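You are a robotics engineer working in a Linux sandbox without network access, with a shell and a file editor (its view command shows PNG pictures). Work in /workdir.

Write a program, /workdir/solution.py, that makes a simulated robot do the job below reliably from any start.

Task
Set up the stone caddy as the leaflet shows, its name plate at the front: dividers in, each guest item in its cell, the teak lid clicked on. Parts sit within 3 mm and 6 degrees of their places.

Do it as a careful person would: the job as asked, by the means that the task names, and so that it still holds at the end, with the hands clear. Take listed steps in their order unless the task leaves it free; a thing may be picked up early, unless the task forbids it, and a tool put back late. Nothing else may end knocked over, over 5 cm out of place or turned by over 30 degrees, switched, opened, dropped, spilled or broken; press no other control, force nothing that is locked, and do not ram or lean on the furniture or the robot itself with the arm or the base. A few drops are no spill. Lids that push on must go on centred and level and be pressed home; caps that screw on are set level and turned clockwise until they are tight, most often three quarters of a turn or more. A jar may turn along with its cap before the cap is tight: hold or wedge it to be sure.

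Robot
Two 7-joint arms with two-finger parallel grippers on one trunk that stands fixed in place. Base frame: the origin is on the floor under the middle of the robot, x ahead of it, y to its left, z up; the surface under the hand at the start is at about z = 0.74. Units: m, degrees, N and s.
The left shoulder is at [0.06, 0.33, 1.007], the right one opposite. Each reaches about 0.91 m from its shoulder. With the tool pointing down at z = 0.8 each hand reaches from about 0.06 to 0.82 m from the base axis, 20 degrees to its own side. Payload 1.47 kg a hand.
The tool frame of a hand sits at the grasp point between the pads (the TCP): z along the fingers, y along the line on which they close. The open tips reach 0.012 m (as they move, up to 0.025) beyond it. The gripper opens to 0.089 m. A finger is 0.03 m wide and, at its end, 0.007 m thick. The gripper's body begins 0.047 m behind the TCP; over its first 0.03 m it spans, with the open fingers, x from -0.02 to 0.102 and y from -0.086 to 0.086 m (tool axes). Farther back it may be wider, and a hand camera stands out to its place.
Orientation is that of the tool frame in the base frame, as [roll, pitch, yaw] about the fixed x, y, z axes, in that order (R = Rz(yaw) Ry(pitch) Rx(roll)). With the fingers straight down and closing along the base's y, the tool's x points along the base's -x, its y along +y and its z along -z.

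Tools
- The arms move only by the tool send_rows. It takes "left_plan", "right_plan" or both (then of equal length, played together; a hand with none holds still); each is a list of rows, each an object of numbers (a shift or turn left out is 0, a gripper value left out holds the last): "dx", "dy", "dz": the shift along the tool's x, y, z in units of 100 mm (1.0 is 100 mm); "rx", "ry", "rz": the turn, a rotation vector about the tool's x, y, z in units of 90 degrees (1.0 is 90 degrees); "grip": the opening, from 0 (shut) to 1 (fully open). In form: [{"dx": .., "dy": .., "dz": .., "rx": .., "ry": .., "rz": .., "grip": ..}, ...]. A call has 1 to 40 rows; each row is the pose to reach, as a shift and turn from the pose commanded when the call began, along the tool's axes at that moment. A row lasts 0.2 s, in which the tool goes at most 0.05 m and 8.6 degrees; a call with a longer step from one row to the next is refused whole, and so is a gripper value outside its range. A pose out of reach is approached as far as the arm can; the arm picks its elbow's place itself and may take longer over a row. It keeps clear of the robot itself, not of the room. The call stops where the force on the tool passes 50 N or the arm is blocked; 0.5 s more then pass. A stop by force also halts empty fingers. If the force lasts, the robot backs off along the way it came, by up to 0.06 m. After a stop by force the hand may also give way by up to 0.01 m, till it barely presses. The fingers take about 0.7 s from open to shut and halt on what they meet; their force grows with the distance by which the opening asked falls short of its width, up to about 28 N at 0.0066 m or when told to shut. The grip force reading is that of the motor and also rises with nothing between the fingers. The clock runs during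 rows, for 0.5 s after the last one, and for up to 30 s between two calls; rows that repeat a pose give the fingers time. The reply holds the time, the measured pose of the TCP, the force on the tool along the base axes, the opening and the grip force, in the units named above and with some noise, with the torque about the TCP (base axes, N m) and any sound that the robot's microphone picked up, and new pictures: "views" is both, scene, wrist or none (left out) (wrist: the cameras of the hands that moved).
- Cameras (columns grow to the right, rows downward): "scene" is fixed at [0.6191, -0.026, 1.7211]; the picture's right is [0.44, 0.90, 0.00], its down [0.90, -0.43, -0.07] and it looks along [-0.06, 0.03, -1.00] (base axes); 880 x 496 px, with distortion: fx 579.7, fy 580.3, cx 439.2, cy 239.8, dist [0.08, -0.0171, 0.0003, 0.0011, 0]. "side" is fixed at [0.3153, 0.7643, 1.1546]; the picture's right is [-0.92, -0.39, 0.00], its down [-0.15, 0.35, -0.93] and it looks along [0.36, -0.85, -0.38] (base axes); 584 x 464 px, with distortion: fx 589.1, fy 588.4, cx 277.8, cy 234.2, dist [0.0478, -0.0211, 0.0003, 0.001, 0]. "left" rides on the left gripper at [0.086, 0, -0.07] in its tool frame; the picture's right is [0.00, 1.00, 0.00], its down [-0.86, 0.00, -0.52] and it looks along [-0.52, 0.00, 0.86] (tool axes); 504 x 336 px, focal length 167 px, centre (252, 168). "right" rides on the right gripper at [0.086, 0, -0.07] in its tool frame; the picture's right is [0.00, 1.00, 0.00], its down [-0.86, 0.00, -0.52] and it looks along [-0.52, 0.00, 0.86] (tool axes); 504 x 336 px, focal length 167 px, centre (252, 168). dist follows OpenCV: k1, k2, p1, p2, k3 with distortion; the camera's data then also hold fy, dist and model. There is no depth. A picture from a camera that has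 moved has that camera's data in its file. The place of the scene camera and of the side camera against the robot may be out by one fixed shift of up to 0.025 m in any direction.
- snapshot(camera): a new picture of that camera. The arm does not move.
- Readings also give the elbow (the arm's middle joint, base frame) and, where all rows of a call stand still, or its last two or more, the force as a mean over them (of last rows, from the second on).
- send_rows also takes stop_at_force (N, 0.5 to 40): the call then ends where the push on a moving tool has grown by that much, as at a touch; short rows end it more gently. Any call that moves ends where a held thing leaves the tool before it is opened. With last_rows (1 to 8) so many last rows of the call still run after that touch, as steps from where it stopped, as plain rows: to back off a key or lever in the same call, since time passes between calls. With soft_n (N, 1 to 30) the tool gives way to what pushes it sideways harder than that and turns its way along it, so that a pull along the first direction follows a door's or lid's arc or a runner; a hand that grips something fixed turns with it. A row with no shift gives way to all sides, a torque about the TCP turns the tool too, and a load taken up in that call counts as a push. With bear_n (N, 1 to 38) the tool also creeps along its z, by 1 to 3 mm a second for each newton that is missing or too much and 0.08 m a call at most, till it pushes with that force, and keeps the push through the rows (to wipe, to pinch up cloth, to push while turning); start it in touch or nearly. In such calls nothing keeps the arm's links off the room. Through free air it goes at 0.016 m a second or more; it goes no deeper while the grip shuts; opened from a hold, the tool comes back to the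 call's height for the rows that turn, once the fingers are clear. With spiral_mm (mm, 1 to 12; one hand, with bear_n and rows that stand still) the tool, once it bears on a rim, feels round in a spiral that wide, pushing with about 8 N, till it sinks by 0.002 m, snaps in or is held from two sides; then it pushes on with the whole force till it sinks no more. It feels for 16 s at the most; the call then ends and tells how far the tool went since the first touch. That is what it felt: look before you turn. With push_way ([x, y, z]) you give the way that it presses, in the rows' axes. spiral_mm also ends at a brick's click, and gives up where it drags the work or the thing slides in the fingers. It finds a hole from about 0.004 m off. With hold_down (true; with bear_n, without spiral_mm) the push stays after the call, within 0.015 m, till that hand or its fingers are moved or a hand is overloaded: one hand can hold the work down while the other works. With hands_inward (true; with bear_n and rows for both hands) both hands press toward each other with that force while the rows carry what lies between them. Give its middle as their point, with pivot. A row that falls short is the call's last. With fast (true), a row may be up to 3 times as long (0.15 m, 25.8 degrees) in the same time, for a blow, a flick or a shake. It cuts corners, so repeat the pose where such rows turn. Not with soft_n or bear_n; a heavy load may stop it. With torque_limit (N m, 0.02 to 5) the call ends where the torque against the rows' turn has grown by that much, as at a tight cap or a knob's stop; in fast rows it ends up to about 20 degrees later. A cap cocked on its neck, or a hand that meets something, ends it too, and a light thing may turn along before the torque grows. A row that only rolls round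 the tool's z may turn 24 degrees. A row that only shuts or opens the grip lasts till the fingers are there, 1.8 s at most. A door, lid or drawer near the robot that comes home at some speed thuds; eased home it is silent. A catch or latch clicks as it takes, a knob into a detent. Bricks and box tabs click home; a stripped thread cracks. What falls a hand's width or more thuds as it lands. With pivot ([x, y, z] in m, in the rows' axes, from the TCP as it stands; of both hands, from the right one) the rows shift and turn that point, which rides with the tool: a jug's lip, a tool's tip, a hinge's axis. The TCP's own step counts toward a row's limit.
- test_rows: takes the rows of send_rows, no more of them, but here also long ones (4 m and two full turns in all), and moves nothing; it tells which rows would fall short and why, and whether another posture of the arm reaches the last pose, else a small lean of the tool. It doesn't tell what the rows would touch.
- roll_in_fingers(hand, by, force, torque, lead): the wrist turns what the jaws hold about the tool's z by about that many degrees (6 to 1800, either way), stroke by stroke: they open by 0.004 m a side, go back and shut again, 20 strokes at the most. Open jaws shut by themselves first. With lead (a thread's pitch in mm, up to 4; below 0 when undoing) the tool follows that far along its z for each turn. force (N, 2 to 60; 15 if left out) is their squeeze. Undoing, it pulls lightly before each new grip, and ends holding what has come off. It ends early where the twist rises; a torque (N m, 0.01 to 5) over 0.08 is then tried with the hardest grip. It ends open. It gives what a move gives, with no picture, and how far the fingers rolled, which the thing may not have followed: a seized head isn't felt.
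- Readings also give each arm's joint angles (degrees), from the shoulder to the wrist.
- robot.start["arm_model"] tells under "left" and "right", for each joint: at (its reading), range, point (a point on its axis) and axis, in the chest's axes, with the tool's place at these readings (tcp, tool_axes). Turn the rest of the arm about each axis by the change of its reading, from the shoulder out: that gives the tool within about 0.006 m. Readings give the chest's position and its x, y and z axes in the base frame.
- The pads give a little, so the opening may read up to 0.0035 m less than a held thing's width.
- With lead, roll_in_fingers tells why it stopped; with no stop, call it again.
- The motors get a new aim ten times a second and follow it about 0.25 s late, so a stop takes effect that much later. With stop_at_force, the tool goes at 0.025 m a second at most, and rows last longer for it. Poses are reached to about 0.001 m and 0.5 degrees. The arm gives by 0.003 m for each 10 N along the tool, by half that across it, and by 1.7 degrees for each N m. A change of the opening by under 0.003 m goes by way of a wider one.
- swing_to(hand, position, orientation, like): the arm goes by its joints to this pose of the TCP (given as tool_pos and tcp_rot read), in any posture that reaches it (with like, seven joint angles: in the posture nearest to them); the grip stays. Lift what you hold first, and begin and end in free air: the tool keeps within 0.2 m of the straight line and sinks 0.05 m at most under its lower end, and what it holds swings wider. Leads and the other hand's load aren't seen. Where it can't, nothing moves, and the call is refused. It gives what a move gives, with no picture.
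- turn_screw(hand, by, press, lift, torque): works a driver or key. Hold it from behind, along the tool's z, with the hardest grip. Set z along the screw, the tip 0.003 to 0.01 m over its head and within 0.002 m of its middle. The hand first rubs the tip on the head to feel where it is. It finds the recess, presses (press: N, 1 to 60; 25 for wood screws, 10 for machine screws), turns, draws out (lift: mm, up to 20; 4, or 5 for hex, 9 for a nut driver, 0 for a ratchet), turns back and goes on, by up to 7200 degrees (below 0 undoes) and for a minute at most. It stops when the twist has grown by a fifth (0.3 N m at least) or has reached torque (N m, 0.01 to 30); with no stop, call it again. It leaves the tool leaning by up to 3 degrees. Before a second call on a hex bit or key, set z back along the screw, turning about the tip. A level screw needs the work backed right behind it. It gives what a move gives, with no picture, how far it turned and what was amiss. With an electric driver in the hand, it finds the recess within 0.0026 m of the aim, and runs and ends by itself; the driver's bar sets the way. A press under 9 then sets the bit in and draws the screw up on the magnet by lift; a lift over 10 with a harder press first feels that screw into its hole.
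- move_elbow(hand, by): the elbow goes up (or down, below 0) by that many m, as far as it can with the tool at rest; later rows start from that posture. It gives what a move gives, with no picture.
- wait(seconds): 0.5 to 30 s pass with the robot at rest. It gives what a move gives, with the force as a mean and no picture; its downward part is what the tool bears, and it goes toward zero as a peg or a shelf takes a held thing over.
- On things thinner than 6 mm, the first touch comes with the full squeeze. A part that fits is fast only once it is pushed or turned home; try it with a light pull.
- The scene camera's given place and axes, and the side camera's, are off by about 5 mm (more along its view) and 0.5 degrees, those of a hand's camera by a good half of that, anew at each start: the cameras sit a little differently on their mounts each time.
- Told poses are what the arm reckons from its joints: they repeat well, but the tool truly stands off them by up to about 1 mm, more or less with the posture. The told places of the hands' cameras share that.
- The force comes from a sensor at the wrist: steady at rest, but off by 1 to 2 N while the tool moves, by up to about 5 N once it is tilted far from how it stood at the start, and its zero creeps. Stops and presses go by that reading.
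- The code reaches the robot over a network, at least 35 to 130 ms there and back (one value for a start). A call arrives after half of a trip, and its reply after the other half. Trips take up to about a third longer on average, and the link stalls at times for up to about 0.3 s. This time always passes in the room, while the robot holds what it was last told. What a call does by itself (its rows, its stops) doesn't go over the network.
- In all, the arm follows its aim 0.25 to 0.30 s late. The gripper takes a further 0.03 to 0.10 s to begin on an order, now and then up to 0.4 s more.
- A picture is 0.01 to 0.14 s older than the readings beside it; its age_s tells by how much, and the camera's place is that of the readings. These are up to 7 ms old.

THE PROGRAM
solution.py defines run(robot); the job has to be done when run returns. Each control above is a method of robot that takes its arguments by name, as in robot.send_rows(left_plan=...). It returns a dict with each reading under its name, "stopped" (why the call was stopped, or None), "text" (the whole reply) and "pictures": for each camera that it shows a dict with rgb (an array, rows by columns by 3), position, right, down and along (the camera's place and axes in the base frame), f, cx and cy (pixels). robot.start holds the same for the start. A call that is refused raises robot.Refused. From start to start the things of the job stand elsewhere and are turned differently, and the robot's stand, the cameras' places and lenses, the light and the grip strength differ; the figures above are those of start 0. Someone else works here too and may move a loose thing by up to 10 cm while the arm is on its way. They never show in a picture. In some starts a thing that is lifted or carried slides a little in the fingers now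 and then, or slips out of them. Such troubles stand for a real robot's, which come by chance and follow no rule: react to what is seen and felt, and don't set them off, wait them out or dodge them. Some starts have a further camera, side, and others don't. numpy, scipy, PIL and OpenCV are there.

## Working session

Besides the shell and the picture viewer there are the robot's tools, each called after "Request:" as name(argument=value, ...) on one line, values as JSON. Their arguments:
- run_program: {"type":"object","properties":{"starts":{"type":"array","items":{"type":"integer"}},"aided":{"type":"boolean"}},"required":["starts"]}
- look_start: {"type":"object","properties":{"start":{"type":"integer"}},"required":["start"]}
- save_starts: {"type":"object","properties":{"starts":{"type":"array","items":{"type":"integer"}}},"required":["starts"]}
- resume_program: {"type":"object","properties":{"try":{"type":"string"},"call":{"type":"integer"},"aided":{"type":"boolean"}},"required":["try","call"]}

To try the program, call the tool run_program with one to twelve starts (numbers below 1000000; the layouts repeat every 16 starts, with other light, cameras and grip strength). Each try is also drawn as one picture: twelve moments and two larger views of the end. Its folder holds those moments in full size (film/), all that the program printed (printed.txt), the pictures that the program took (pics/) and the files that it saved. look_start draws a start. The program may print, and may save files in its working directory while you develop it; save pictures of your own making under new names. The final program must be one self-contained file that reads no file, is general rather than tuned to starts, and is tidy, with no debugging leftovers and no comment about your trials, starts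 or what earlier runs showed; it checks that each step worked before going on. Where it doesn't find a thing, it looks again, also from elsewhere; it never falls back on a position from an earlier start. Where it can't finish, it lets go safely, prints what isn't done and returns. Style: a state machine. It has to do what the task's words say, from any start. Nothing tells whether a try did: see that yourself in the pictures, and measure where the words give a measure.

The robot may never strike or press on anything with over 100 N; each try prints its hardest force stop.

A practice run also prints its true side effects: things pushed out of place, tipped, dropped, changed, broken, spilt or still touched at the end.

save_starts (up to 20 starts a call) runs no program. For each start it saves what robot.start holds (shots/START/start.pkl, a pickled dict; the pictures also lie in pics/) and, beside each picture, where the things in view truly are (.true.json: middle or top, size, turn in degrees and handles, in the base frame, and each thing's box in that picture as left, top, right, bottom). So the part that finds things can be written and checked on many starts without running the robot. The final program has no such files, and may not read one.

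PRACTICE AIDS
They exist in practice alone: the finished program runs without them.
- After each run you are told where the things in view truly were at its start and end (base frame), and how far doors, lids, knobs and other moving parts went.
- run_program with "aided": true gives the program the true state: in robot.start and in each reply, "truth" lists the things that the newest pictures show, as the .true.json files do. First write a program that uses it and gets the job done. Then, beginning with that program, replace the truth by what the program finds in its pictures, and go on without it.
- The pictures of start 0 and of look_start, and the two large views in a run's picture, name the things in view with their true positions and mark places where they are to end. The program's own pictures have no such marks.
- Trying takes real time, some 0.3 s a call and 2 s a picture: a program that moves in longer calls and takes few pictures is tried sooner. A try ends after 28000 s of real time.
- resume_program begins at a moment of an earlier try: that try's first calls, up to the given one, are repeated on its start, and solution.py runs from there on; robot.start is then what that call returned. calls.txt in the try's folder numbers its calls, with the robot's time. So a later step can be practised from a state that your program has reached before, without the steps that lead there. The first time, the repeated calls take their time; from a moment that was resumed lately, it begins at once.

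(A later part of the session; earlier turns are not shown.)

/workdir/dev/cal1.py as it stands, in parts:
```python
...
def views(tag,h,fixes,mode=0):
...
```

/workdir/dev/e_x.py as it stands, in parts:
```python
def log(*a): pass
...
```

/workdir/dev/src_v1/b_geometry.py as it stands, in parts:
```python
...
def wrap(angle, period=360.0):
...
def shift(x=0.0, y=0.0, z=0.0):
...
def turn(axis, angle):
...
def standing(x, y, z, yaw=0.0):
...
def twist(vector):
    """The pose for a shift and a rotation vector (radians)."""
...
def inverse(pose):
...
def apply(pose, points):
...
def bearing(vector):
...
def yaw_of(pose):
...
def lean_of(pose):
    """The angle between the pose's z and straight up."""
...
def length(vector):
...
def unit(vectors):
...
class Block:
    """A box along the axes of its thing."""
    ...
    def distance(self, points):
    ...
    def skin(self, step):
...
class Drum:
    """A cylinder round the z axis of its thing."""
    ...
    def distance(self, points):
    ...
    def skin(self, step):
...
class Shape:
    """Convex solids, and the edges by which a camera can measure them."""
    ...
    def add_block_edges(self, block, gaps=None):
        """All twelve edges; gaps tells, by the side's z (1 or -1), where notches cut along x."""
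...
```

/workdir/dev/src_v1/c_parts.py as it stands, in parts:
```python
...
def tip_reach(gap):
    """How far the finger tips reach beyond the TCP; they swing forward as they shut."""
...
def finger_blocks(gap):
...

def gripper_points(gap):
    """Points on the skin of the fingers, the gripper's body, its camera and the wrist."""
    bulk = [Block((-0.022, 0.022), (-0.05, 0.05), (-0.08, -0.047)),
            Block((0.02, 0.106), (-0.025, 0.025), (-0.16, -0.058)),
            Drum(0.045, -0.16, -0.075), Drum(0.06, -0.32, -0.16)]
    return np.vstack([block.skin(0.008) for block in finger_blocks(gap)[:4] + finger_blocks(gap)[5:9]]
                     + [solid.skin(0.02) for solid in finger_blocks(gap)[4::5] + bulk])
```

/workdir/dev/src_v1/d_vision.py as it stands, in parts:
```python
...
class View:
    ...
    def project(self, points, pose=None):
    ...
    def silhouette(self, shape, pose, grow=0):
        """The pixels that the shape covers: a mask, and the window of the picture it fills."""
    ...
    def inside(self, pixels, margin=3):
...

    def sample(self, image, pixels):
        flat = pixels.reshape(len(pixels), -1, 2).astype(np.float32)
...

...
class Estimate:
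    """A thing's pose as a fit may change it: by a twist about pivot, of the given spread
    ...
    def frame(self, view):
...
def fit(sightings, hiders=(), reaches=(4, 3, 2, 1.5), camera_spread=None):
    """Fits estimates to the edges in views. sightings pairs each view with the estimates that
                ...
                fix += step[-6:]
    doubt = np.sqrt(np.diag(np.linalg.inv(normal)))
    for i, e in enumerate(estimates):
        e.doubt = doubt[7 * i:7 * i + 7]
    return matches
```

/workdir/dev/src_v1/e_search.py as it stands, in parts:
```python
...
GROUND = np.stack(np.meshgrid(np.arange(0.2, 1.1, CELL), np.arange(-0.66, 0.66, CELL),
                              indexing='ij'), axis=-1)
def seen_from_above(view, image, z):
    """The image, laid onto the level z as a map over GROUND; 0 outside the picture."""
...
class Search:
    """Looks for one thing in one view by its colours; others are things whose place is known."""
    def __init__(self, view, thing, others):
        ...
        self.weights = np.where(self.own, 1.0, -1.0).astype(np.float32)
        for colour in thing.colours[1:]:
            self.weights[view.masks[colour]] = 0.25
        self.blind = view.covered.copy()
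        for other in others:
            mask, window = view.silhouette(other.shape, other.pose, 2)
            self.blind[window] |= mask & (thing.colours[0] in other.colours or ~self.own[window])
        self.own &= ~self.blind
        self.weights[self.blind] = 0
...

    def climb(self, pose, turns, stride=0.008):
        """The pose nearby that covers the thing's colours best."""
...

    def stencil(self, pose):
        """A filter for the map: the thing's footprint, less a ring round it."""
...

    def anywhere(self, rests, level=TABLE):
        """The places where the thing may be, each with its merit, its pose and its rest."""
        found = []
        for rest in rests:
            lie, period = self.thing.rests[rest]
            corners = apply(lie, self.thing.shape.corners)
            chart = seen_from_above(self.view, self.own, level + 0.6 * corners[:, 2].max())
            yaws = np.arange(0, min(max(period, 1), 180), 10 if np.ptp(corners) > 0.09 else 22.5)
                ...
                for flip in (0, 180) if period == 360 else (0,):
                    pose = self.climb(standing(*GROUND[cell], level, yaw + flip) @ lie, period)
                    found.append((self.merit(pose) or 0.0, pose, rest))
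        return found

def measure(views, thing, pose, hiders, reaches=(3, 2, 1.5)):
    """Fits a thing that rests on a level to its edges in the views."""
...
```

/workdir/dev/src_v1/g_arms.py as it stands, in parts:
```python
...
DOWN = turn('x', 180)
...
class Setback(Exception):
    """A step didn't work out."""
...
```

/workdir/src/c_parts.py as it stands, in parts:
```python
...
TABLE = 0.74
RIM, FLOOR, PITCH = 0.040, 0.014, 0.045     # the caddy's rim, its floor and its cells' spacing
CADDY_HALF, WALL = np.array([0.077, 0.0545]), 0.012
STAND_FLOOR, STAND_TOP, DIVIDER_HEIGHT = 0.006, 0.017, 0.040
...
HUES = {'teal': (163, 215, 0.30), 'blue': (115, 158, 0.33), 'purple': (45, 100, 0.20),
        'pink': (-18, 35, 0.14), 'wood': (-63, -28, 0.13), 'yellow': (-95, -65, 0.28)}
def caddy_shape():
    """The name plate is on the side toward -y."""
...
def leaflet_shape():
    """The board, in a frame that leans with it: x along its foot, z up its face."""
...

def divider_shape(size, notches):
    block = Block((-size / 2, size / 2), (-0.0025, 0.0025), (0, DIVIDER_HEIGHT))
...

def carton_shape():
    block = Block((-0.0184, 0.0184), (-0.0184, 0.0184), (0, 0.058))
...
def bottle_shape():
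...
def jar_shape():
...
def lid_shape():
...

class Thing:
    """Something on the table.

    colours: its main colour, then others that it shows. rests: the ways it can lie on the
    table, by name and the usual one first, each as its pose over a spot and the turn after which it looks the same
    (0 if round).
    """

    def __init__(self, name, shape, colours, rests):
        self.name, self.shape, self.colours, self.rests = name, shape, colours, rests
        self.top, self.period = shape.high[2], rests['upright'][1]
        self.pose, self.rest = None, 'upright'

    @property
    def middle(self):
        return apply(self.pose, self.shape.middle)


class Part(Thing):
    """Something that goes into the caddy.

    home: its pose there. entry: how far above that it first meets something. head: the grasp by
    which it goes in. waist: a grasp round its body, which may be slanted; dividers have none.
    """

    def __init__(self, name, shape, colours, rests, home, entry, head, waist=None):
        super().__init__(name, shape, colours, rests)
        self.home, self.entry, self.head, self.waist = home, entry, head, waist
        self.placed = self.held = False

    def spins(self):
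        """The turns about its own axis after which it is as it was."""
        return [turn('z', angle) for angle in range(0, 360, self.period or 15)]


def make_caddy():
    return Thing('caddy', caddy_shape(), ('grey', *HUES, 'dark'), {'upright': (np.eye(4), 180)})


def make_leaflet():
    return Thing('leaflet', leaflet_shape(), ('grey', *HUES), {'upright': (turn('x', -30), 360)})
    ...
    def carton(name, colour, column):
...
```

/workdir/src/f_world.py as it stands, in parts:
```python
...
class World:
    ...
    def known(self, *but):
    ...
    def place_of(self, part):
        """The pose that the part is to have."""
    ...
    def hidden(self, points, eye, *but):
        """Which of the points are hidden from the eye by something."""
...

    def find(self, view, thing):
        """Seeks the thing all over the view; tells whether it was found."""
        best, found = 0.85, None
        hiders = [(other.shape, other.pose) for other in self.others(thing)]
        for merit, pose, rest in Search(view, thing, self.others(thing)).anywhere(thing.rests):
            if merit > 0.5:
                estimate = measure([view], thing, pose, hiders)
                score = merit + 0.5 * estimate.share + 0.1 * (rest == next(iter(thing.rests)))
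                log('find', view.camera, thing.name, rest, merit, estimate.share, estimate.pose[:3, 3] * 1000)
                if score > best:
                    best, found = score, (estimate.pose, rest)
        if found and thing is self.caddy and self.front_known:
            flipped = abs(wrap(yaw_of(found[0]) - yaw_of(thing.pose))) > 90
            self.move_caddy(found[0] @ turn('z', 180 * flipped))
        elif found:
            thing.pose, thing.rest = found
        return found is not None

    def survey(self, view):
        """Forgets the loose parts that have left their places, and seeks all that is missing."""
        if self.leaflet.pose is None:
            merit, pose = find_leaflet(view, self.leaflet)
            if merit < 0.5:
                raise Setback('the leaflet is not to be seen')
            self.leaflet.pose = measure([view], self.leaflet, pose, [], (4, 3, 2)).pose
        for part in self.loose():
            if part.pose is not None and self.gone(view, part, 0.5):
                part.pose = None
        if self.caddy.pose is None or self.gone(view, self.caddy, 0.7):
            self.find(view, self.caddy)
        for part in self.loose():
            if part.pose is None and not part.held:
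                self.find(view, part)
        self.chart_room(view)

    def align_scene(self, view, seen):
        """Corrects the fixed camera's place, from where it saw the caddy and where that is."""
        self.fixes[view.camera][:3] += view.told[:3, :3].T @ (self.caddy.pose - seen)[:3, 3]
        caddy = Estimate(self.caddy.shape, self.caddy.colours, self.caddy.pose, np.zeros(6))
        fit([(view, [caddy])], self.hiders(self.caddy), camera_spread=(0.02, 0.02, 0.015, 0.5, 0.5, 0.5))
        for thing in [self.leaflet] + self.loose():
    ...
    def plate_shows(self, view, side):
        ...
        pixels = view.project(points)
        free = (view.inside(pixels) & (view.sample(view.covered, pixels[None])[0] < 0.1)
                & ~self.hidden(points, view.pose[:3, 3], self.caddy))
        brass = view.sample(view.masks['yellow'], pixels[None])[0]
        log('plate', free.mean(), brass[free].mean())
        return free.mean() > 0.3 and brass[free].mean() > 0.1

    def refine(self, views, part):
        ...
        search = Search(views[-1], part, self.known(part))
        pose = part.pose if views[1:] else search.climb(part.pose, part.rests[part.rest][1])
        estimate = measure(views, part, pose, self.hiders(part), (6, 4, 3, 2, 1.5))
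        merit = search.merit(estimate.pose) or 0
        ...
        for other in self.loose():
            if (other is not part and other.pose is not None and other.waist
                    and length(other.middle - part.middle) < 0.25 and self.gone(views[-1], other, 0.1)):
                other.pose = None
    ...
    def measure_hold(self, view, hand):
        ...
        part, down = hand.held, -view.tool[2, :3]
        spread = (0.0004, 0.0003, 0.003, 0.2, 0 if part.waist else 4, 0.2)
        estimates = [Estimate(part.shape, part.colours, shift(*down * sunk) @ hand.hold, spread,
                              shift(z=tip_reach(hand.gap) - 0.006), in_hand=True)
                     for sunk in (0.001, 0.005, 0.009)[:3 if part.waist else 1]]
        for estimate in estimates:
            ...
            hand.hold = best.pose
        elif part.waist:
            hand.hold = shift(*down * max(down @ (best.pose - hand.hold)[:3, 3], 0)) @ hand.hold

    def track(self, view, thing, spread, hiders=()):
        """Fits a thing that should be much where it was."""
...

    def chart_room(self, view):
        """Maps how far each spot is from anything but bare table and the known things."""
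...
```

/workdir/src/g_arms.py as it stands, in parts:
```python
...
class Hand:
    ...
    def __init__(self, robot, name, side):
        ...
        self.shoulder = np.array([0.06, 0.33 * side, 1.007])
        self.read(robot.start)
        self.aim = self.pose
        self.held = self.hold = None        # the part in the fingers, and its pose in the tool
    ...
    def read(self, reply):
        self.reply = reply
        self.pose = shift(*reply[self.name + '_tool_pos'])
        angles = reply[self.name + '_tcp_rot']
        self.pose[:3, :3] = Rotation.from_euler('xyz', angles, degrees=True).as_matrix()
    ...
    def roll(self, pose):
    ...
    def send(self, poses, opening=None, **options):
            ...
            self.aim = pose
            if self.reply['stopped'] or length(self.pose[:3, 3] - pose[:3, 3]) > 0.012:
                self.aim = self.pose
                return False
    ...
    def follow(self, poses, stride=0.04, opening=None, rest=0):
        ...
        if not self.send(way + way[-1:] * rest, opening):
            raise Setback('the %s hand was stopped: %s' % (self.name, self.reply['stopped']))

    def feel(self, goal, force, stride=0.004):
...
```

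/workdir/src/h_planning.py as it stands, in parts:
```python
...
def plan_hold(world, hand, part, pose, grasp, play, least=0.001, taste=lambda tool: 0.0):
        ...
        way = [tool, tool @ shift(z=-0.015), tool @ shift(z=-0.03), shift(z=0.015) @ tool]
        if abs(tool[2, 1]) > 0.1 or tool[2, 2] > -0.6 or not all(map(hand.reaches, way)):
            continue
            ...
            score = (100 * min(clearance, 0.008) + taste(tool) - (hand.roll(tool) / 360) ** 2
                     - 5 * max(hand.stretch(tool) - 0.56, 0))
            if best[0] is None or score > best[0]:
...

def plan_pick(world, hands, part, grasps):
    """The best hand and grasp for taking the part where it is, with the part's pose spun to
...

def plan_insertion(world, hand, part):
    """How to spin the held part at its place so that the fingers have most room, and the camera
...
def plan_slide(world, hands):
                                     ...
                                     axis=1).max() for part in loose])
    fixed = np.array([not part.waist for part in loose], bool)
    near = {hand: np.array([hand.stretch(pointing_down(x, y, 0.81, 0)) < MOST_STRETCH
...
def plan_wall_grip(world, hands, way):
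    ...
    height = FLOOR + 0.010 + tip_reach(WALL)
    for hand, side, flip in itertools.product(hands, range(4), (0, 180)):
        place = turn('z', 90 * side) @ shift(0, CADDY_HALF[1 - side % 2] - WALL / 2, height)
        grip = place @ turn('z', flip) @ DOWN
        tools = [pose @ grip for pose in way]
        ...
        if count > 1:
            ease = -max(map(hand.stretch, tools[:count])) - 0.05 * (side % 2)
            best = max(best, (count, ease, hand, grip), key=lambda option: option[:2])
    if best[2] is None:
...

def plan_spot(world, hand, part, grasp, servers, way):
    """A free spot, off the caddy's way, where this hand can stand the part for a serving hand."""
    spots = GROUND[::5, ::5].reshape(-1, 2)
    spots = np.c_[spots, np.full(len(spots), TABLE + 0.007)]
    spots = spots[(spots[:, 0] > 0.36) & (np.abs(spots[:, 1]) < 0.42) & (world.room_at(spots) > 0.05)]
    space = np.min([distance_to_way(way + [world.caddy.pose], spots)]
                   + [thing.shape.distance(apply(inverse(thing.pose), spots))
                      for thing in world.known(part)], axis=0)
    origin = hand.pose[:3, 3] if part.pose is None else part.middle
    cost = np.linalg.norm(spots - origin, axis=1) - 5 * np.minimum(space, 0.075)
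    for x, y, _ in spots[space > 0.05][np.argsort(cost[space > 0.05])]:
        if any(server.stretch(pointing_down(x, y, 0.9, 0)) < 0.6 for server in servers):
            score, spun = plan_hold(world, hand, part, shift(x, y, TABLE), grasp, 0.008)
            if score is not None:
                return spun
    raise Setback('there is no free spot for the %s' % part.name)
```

View /tmp/o.png

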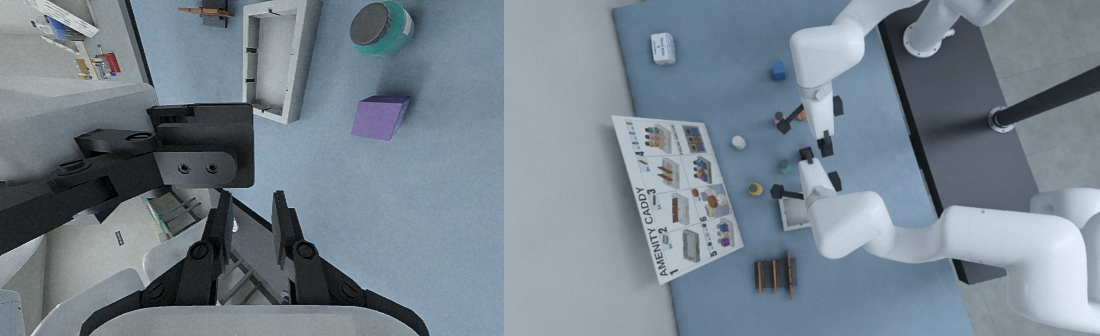

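```bash
cd /workdir; cp -r src dev/src_v2; python3 - <<'E'
import re
def sub(path, old, new, n=1):
    s = open(path).read()
    assert s.count(old) >= 1, (path, old)
    assert n != 1 or s.count(old) == 1, (path, old, s.count(old))
    open(path, 'w').write(s.replace(old, new))

# ---- gripper
s = open('src/b_gripper.py').read()
s = s[:s.index('def gripper_points')] + '''def gripper_points(gap):
    """Points on the skin of the fingers, the gripper's body, its camera and the wrist."""
    blocks = finger_blocks(gap)
    bulk = [Block((-0.022, 0.022), (-0.05, 0.05), (-0.08, -0.047)),
            Block((0.02, 0.106), (-0.025, 0.025), (-0.16, -0.058)),
            Drum(0.045, -0.16, -0.075), Drum(0.06, -0.32, -0.16)]
    return np.vstack([block.skin(0.008) for block in blocks[:4] + blocks[5:9]]
                     + [solid.skin(0.02) for solid in blocks[4::5] + bulk])


class Grasp:
    """A way to hold a part: where on it the finger tips are, its width there, and how the tool
    is turned, all in the part's frame. A gentle grasp squeezes with about 10 N, which dents no
    carton. By a grasp that stands, the part can be stood on the table."""

    def __init__(self, tips, width, gentle=False, way=DOWN):
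        self.tips, self.width, self.gentle = np.array(tips, float), width, gentle
        self.shut = max(width - (0.0032 if gentle else 0.008), 0)
        self.pose = shift(*tips) @ way @ shift(z=-tip_reach(width))
        self.slant = lean_of(way @ DOWN)
        self.stands = self.slant < 50

    def slanted(self, slant):
        """The same, with the tool leaning from the part's axis and the fingers above its foot."""
        way, lean = DOWN @ turn('y', slant), abs(np.sin(np.radians(slant)))
        tips = self.tips + way[:3, 2] * 0.005 * lean
        lacking = 0.002 + 0.016 * lean - tips[2]
        if lacking > 0:
            tips += way[:3, 0] * lacking / way[2, 0]
        return Grasp(tips, self.width, self.gentle, way)

    def holds(self, gap):
        """Whether fingers that were told to shut on the part have it, by the gap that is left."""
        return (self.shut + self.width) / 2 < gap < self.width + 0.004
'''
open('src/b_gripper.py', 'w').write(s)

# ---- parts
s = open('src/c_parts.py').read()
s = s[:s.index('class Thing:')] + '''class Thing:
    """Something on the table.

    colours: its main colour, then others that it shows; contents: those of what may be in it.
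    rests: the ways it can lie on the table, by name and the usual one first, each as its pose
    over a spot and the turn after which it looks the same (0 if round). Where it lies in none of
    them, on or against something, its rest is 'astray'.
    """

    def __init__(self, name, shape, colours, rests, contents=()):
        self.name, self.shape, self.rests = name, shape, rests
        self.colours, self.contents = colours, contents
        self.top, self.period = shape.high[2], rests['upright'][1]
        self.pose, self.rest = None, 'upright'

    @property
    def middle(self):
        return apply(self.pose, self.shape.middle)


class Part(Thing):
    """Something that goes into the caddy.

    home: its pose there. entry: how far above that it first meets something. grasps: the ways to
    hold it; the first, its head, is the one by which it goes in. marks: pale spots that tell its
    top from its foot where its outline doesn't, each a point and the way that it faces.
    """

    def __init__(self, name, shape, colours, rests, home, entry, grasps, marks=()):
        super().__init__(name, shape, colours, rests)
        self.home, self.entry, self.marks = home, entry, np.reshape(marks, (-1, 2, 3))
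        self.grasps, self.head = grasps, grasps[0]
        self.is_divider = 'racked' in rests
        self.placed = self.held = False
        self.fell_near = None       # where it may have fallen, till that has been looked into

    def spins(self):
        """The turns about its own axis after which it is as it was."""
        return [turn('z', angle) for angle in range(0, 360, self.period or 15)]


def make_caddy():
    return Thing('caddy', caddy_shape(), ('grey',), {'upright': (np.eye(4), 180)}, (*HUES, 'dark'))


def make_leaflet():
    colours = ('grey', 'dark', *HUES)
    return Thing('leaflet', leaflet_shape(), colours, {'upright': (turn('x', -30), 360)})


def on_its_side(shape):
    return shift(0, shape.high[2] / 2, shape.high[1]) @ turn('x', 90)


def make_divider(name, size, notches, edge, home, entry, off_middle):
    """The notches are in its upper edge (1) or its lower one (-1). Where it lies flat, it is
    taken from edge to edge, at one end."""
    block = Block((-size / 2, size / 2), (-0.0025, 0.0025), (0, DIVIDER_HEIGHT))
    shape, half = Shape(block).add_block_edges(block, {edge: notches}), DIVIDER_HEIGHT / 2
    rests = {'racked': (shift(z=STAND_FLOOR), 180), 'upright': (np.eye(4), 180),
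             'fallen': (on_its_side(shape), 180)}
    grasps = [Grasp((off_middle, 0, 0.021), 0.005)]
    grasps += [Grasp((size / 2 - 0.015, -0.0017 * face, half), DIVIDER_HEIGHT,
                     way=turn('x', 90 * face) @ turn('z', spin))
               for face in (-1, 1) for spin in (0, 180)]
    marks = [((x, 0, half + edge * z), (0, face, 0))
             for x in notches for z in (0.006, 0.011, 0.016) for face in (-1, 1)]
    return Part(name, shape, ('wood',), rests, home, entry, grasps, marks)


def item_grasps(head, waist):
    slants = (0, 15, -15, 30, -30, 45, -45, 90, -90, 135, -135)
    return [head] + [waist.slanted(slant) for slant in slants]


def make_item(name, shape, colours, period, column, row, head, waist, marks=()):
    rests = {'upright': (np.eye(4), period), 'fallen': (on_its_side(shape), 180 if period else 360)}
    home = shift(column * PITCH, row * PITCH / 2, FLOOR)
    return Part(name, shape, colours, rests, home, DIVIDER_HEIGHT, item_grasps(head, waist), marks)


def make_bottle(name, colour, column):
    return make_item(name, bottle_shape(), (colour, 'grey', 'dark'), 0, column, 1,
                     Grasp((0, 0, 0.080), 0.025), Grasp((0, 0, 0.042), 0.036))


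def make_carton(name, colour, column):
    """Its marks are the line of print under its top."""
    marks = [apply(turn('z', side), [(0.0184, y, z), (1, 0, 0)]) for side in range(0, 360, 90)
             for y in np.linspace(-0.011, 0.011, 9) for z in (0.046, 0.048, 0.050)]
    return make_item(name, carton_shape(), (colour,), 90, column, -1,
                     Grasp((0, 0, 0.042), 0.0368, True), Grasp((0, 0, 0.026), 0.0368, True), marks)


def make_parts():
    """The parts in the leaflet's order. The back row is toward +y. A short divider is held
    beside its middle, where it crosses the long one."""
    crossings = (-PITCH / 2, PITCH / 2)
    shorts = [make_divider(which + ' short divider', 0.092, (0,), -1, standing(x, 0, FLOOR, 90),
                           DIVIDER_HEIGHT, -PITCH / 2)
              for which, x in zip(('first', 'second'), crossings)]
    lid_grasps = item_grasps(Grasp((0, 0, 0.004), 0.036), Grasp((0, 0, 0.006), 0.036))
    return [make_divider('long divider', 0.137, crossings, 1, shift(z=FLOOR), RIM - FLOOR, 0),
            *shorts,
            make_bottle('shampoo', 'yellow', -1),
            make_bottle('body lotion', 'pink', 0),
            make_bottle('shower gel', 'teal', 1),
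            make_carton('bath salts', 'purple', -1),
            make_carton('shower cap', 'blue', 1),
            make_item('cotton jar', jar_shape(), ('grey',), 0, 0, -1,
                      Grasp((0, 0, 0.0475), 0.0287), Grasp((0, 0, 0.022), 0.036)),
            Part('teak lid', lid_shape(), ('wood',), {'upright': (np.eye(4), 0)},
                 shift(z=0.0465), 0.007, lid_grasps)]
'''
s = s.replace(s[s.index('def divider_shape'):s.index('def carton_shape')], '')
open('src/c_parts.py', 'w').write(s)

# ---- vision
sub('src/d_vision.py', '''    doubt = np.sqrt(np.diag(np.linalg.inv(normal)))
    for i, e in enumerate(estimates):
        e.doubt = doubt[7 * i:7 * i + 7]
    return matches
''', '')
sub('src/d_vision.py', '''    def sample(self, image, pixels):''', '''    def open_to(self, pixels):
        """Which of the pixels are in the picture, and not covered by the camera's own gripper."""
        return self.inside(pixels) & (self.sample(self.covered, pixels[None])[0] < 0.1)

    def sample(self, image, pixels):''')

# ---- search
sub('src/e_search.py', '''        for colour in thing.colours[1:]:
            self.weights[view.masks[colour]] = 0.25
        self.blind = view.covered.copy()
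        for other in others:
            mask, window = view.silhouette(other.shape, other.pose, 2)
            self.blind[window] |= mask & (thing.colours[0] in other.colours or ~self.own[window])
''', '''        for colour in thing.colours[1:] + thing.contents:
            self.weights[view.masks[colour]] = 0.25
        self.blind = view.covered.copy()
        for other in others:
            mask, window = view.silhouette(other.shape, other.pose, 2)
            theirs = np.any([view.masks[colour][window] for colour in other.colours], axis=0)
            self.blind[window] |= mask & (theirs | (self.weights[window] < 0))
''')
s = open('src/e_search.py').read()
s = s.replace(s[s.index('    def climb(self'):s.index('    def stencil')], '')
s = s.replace('''                    pose = self.climb(standing(*GROUND[cell], level, yaw + flip) @ lie, period)
''', '''                    pose = climb([self], standing(*GROUND[cell], TABLE, yaw + flip) @ lie, rest)
''')
s = s.replace('def anywhere(self, rests, level=TABLE):', 'def anywhere(self):')
s = s.replace('''        for rest in rests:
            lie, period = self.thing.rests[rest]
''', '''        for rest, (lie, period) in self.thing.rests.items():
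''').replace('level + 0.6', 'TABLE + 0.6')
s = s[:s.index('def measure(')] + '''def freedom(thing, rest):
    """Which of the three shifts and three turns change the thing's look, as it rests so."""
    if rest == 'astray':
        return np.ones(6, bool)
    return np.array([1, 1, 0, 0, 0, thing.rests[rest][1]], bool)


def overlap(searches, pose):
    return sum(search.overlap(pose) for search in searches)


def climb(searches, pose, rest):
    """The pose nearby that covers the thing's colours best."""
    thing, stride, best = searches[0].thing, 0.008, overlap(searches, pose)
    while stride > 0.0007:
        middle = shift(*apply(pose, thing.shape.middle))
        sizes = np.repeat((stride, stride / length(thing.shape.high - thing.shape.middle)), 3)
        trials = [middle @ twist(sign * step) @ inverse(middle) @ pose
                  for step in np.diag(sizes)[freedom(thing, rest)] for sign in (1, -1)]
        scores = [overlap(searches, trial) for trial in trials]
        if max(scores) > best:
            best, pose = max(scores), trials[int(np.argmax(scores))]
        else:
            stride /= 2
    return pose


def measure(views, thing, pose, rest, hiders, reaches=(3, 2, 1.5)):
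    """Fits the thing to its edges in the views."""
    spread = np.where(freedom(thing, rest), np.repeat((0.004, 4), 3), (0, 0, 0.0003, 0, 0, 0))
    estimate = Estimate(thing.shape, thing.colours, pose, spread)
    fit([(view, [estimate]) for view in views], hiders, reaches)
    return estimate


def coloured_space(searches, spot):
    """The points near the spot that show the thing's colour in all the views."""
    near = np.arange(-0.09, 0.09, 0.004)
    lines = spot[0] + near, spot[1] + near, TABLE + np.arange(0.002, 0.15, 0.004)
    points = np.stack(np.meshgrid(*lines), axis=-1).reshape(len(near), -1, 3)
    votes = sum(search.view.sample(search.own, search.view.project(points)) for search in searches)
    return points[votes > max(votes.max() - 0.5, 1.5)]


def first_guesses(part, middle):
    """Poses to start from, for each way in which the part may rest with its middle about there."""
    guesses = {rest: [standing(*middle[:2], TABLE, yaw) @ lie for yaw in range(0, period or 1, 15)]
               for rest, (lie, period) in part.rests.items()}
    guesses['astray'] = [standing(*middle, yaw) @ turn('x', tilt) @ turn('z', spin)
                         @ shift(*-part.shape.middle)
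                         for yaw in range(0, 360, 30) for tilt in range(15, 180, 25)
                         for spin in range(0, part.period or 1, 45)]
    return guesses


def right_way_up(views, part, pose):
    """The pose, or the same turned over, whichever has the part's marks paler."""
    def depth_of_colour(trial):
        points, ways = apply(trial, part.marks[:, 0]), part.marks[:, 1] @ trial[:3, :3].T
        depths, weights = [], []
        for view in views:
            pixels, facing = view.project(points), (unit(view.pose[:3, 3] - points) * ways).sum(1)
            depths.append(np.linalg.norm(view.sample(view.tint, pixels[None])[0], axis=1))
            weights.append(np.maximum(facing - 0.2, 1e-6) ** 2 * (view.open_to(pixels) + 1e-6))
        log('   marks', np.average(depths, weights=weights))
        return np.average(depths, weights=weights)

    if not len(part.marks):
        return pose
    return min(pose, pose @ shift(z=part.top) @ turn('y', 180), key=depth_of_colour)
'''
open('src/e_search.py', 'w').write(s)

# ---- world
s = open('src/f_world.py').read()
s = s.replace(s[s.index('    def find(self'):s.index('    def survey(self')], '''    def find(self, view, thing):
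        """Seeks the thing all over the table; tells whether it was found."""
        best, found = 0.85, None
        hiders = [(other.shape, other.pose) for other in self.others(thing)]
        for merit, pose, rest in Search(view, thing, self.others(thing)).anywhere():
            if merit > 0.5 and not self.over_caddy(thing, pose):
                estimate = measure([view], thing, pose, rest, hiders)
                score = merit + 0.5 * estimate.share + 0.1 * (rest == next(iter(thing.rests)))
                log('find', view.camera, thing.name, rest, merit, estimate.share, estimate.pose[:3, 3] * 1000)
                if score > best:
                    best, found = score, (estimate.pose, rest)
        if found and thing is self.caddy and self.front_known:
            flipped = abs(wrap(yaw_of(found[0]) - yaw_of(thing.pose))) > 90
            self.move_caddy(found[0] @ turn('z', 180 * flipped))
        elif found:
            thing.pose, thing.rest = found
            if thing.rest == 'fallen':
                thing.fell_near = thing.middle
        return found is not None

    def over_caddy(self, thing, pose):
        if thing is self.caddy or self.caddy.pose is None:
            return False
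        middle = apply(inverse(self.caddy.pose) @ pose, thing.shape.middle)
        return np.all(np.abs(middle[:2]) < CADDY_HALF)

    def likely_spot(self, view, part):
        """Where to look for a fallen part: where its colour shows near the place of its fall."""
        if part.pose is not None:
            return part.middle
        chart = seen_from_above(view, Search(view, part, self.known(part)).own, TABLE + RIM)
        away = np.linalg.norm(GROUND - part.fell_near[:2], axis=-1)
        chart = cv2.blur(chart, (11, 11)) * np.exp(-(away / 0.15) ** 2)
        cell = np.unravel_index(chart.argmax(), chart.shape)
        log('spot', chart[cell], GROUND[cell] * 1000, part.fell_near * 1000)
        return np.r_[GROUND[cell] if chart[cell] > 0.08 else part.fell_near[:2], TABLE + 0.075]

    def locate(self, views, part, spot):
        """Finds out how the part lies near the spot, be it on the table or on something else;
        tells whether it was found."""
        searches = [Search(view, part, self.known(part)) for view in views]
        space = coloured_space(searches, spot)
        if len(space) < 10:
            return False
        found = []
        for rest, guesses in first_guesses(part, np.median(space, axis=0)).items():
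            for pose in sorted(guesses, key=lambda pose: overlap(searches, pose))[-4:]:
                pose = climb(searches, pose, rest)
                estimate = measure(views, part, pose, rest, self.hiders(part), (5, 3, 2, 1.5))
                found.append((max(overlap(searches, estimate.pose), 0), estimate, rest))
        most = max(covered for covered, _, _ in found) + 1
        scores = [covered / most + estimate.share + 0.15 * (rest != 'astray')
                  for covered, estimate, rest in found]
        for i in np.argsort(scores)[::-1][:6]: log('locate', part.name, found[i][2], found[i][0] / most, found[i][1].share, found[i][1].sought, apply(found[i][1].pose, part.shape.middle) * 1000, 'z', found[i][1].pose[:3, 2])
        _, estimate, rest = found[int(np.argmax(scores))]
        if estimate.share < 0.35:
            return False
        part.pose, part.rest = right_way_up(views, part, estimate.pose), rest
        return True

''')
s = s.replace("self.leaflet.pose = measure([view], self.leaflet, pose, [], (4, 3, 2)).pose", "self.leaflet.pose = measure([view], self.leaflet, pose, 'upright', [], (4, 3, 2)).pose")
s = s.replace('''        free = (view.inside(pixels) & (view.sample(view.covered, pixels[None])[0] < 0.1)
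                & ~self.hidden(points, view.pose[:3, 3], self.caddy))
''', '''        free = view.open_to(pixels) & ~self.hidden(points, view.pose[:3, 3], self.caddy)
''').replace('brass[free].mean() > 0.1', 'brass[free].mean() > 0.04')
s = s.replace("search.climb(part.pose, part.rests[part.rest][1])", "climb([search], part.pose, part.rest)")
s = s.replace("        pose = part.pose if views[1:] else climb([search], part.pose, part.rest)\n", "        rough = len(views) == 1 and part.rest != 'astray'\n        pose = climb([search], part.pose, part.rest) if rough else part.pose\n")
s = s.replace("measure(views, part, pose, self.hiders(part), (6, 4, 3, 2, 1.5))", "measure(views, part, pose, part.rest, self.hiders(part), (6, 4, 3, 2, 1.5))")
s = s.replace("other.pose is not None and other.waist\n", "other.pose is not None and not other.is_divider\n")
s = s.replace("0 if part.waist else 4", "4 * part.is_divider").replace("[:3 if part.waist else 1]", "[:1 if part.is_divider else 3]").replace("elif part.waist:", "elif not part.is_divider:")
s = s.replace(s[s.index('    def track(self'):s.index('    def chart_room')], '''    def track(self, views, thing, pose, spread, hiders=()):
        """Fits a thing that should be much at this pose."""
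        estimate = Estimate(thing.shape, thing.colours, pose, spread)
        fit([(view, [estimate]) for view in views], self.hiders(thing) + list(hiders))
        log('track', thing.name, estimate.change[:3] * 1000, np.degrees(estimate.change[3:6]), estimate.matched, estimate.sought)
        return estimate

    def sits(self, views, part):
        """Whether the views show the part down at its place, and upright; if so, notes that."""
        place, spin = self.place_of(part), 3 * bool(part.period)
        free = self.track(views, part, place, (0.001, 0.001, 0.004, 3, 3, spin))
        if free.share < 0.4 or free.change[2] > 0.0035 or lean_of(free.pose) > 5:
            return False
        if not part.is_divider:
            place = self.track(views, part, place, (0.001, 0.001, 0, 0, 0, spin)).pose
        part.pose, part.rest, part.fell_near = place, 'upright', None
        return True

    def missing(self, view):
        """The items that should show in the caddy by their colours, and don't."""
        return [part for part in self.parts if not part.is_divider and part is not self.jar
                and (Search(view, part, []).merit(part.pose) or 0) < 0.25]

''')
open('src/f_world.py', 'w').write(s)

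# ---- arms
sub('src/g_arms.py', '''        self.read(robot.start)
''', '''        self.sounds = ''                    # all that was heard while this hand moved
        self.read(robot.start)
''')
sub('src/g_arms.py', '''        self.reply = reply
''', '''        self.reply = reply
        self.sounds += reply.get('heard', '')
''')
sub('src/g_arms.py', '''            if self.reply['stopped'] or length(self.pose[:3, 3] - pose[:3, 3]) > 0.012:
''', '''            short = length((self.pose - pose)[:3, 3]) > 0.006 and 'of reach' in self.reply['text']
            if short or self.reply['stopped']:
''')
sub('src/g_arms.py', '''            raise Setback('the %s hand was stopped: %s' % (self.name, self.reply['stopped']))
''', '''            why = self.reply['stopped'] or 'out of reach'
            raise Setback('the %s hand was stopped: %s' % (self.name, why))
''')

# ---- planning
s = open('src/h_planning.py').read()
s = s.replace("if abs(tool[2, 1]) > 0.1 or tool[2, 2] > -0.6 or", "if abs(tool[2, 1]) > 0.4 or tool[2, 2] > -0.6 or")
s = s.replace("                     - 5 * max(hand.stretch(tool) - 0.56, 0))", "                     - 5 * max(hand.stretch(tool) - 0.56, 0) - 3 * abs(tool[2, 1]))")
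s = s.replace(s[s.index('def plan_pick'):s.index('def plan_insertion')], '''def plan_pick(world, hands, part, pose, grasps):
    """The best hand and grasp for taking the part at this pose, with the pose spun to suit and
    the fingers' play; None if there are none. Only where there is no other way may the fingers
    brush something."""
    for plays, least in (((0.012, 0.006), 0.001), ((0.002,), -0.002)):
        options = []
        for hand, grasp, play in itertools.product(hands, grasps, plays):
            score, spun = plan_hold(world, hand, part, pose, grasp, play, least)
            if score is not None:
                tool = spun @ grasp.pose
                score += (10 * grasp.stands + 40 * play - lean_of(tool @ DOWN) / 60
                          - 0.3 * hand.stretch(tool))
                options.append((score, hand, grasp, spun, play))
        if options:
            return max(options, key=lambda option: option[0])[1:]
    return None


''')
s = s.replace("fixed = np.array([not part.waist for part in loose], bool)", "fixed = np.array([part.is_divider for part in loose], bool)")
s = s.replace('''    for hand, side, flip in itertools.product(hands, range(4), (0, 180)):
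        place = turn('z', 90 * side) @ shift(0, CADDY_HALF[1 - side % 2] - WALL / 2, height)
''', '''    walls = [(side, 0) for side in range(4)] + list(itertools.product((0, 2), (-PITCH, PITCH)))
    for hand, (side, along), flip in itertools.product(hands, walls, (0, 180)):
        place = turn('z', 90 * side) @ shift(along, CADDY_HALF[1 - side % 2] - WALL / 2, height)
''').replace("- 0.05 * (side % 2)\n", "- 0.05 * (side % 2) - 3 * abs(along)\n")
s = s[:s.index('def plan_spot')] + '''def plan_spot(world, hand, part, grasp, servers, way):
    """A free spot, off the caddy's way, where this hand can stand the part for a serving hand;
    or, if its grasp doesn't allow that, lay it down so that it can be stood from there."""
    lie = part.rests['upright' if grasp.stands else 'fallen'][0]
    takers = servers if grasp.stands else [hand]
    next_grasps = [part.head] if grasp.stands else [other for other in part.grasps if other.stands]
    needed = 0.03 + np.linalg.norm(apply(lie, part.shape.corners)[:, :2], axis=1).max()
    spots = GROUND[::5, ::5].reshape(-1, 2)
    spots = np.c_[spots, np.full(len(spots), TABLE + 0.007)]
    spots = spots[(spots[:, 0] > 0.36) & (np.abs(spots[:, 1]) < 0.42)]
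    space = np.min([distance_to_way(way + [world.caddy.pose], spots), world.room_at(spots)]
                   + [thing.shape.distance(apply(inverse(thing.pose), spots))
                      for thing in world.known(part)], axis=0)
    cost = np.linalg.norm(spots - hand.pose[:3, 3], axis=1) - 5 * np.minimum(space, needed + 0.025)
    for x, y, _ in spots[space > needed][np.argsort(cost[space > needed])]:
        if all(taker.stretch(pointing_down(x, y, 0.9, 0)) > 0.6 for taker in takers):
            continue
        for askew in (0, 45, -45, 90, -90):
            pose = standing(x, y, TABLE, bearing(hand.shoulder - (x, y, 0)) + 90 + askew) @ lie
            _, spun = plan_hold(world, hand, part, pose, grasp, 0.008, 0.004)
            if spun is not None and plan_pick(world, takers, part, spun, next_grasps):
                return spun
    raise Setback('there is no free spot for the %s' % part.name)


def plan_meeting(giver, taker):
    """The poses of the two tools at which the held divider can pass between them, each leaning
    in from its own side; and the taker's grasp."""
    options = []
    for yaw, lean, spin in itertools.product(range(0, 360, 15), (-45, 45), (0, 180)):
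        pose = standing(0.52, 0, 0.94, yaw) @ turn('x', lean)
        grasp = Grasp((-PITCH / 2, 0, 0.021), 0.005, way=DOWN @ turn('z', spin))
        giving, taking = pose @ inverse(giver.hold), pose @ grasp.pose
        if giving[2, 2] < -0.45 and giving[1, 2] * giver.side < -0.45:
            strain = max(abs(giver.roll(giving)), abs(taker.roll(taking))) + abs(wrap(yaw, 180))
            options.append((strain, giving, grasp))
    return min(options, key=lambda option: option[0])[1:]
'''
s = s.replace('''    """The poses of the two tools at which the held divider can pass between them, each leaning
    in from its own side; and the taker's grasp."""''', '''    """The giver's pose at which a divider can pass between the two hands, each leaning in from
    its own side; and the taker's grasp."""''')
open('src/h_planning.py', 'w').write(s)
E
```

```text
(no output)
```

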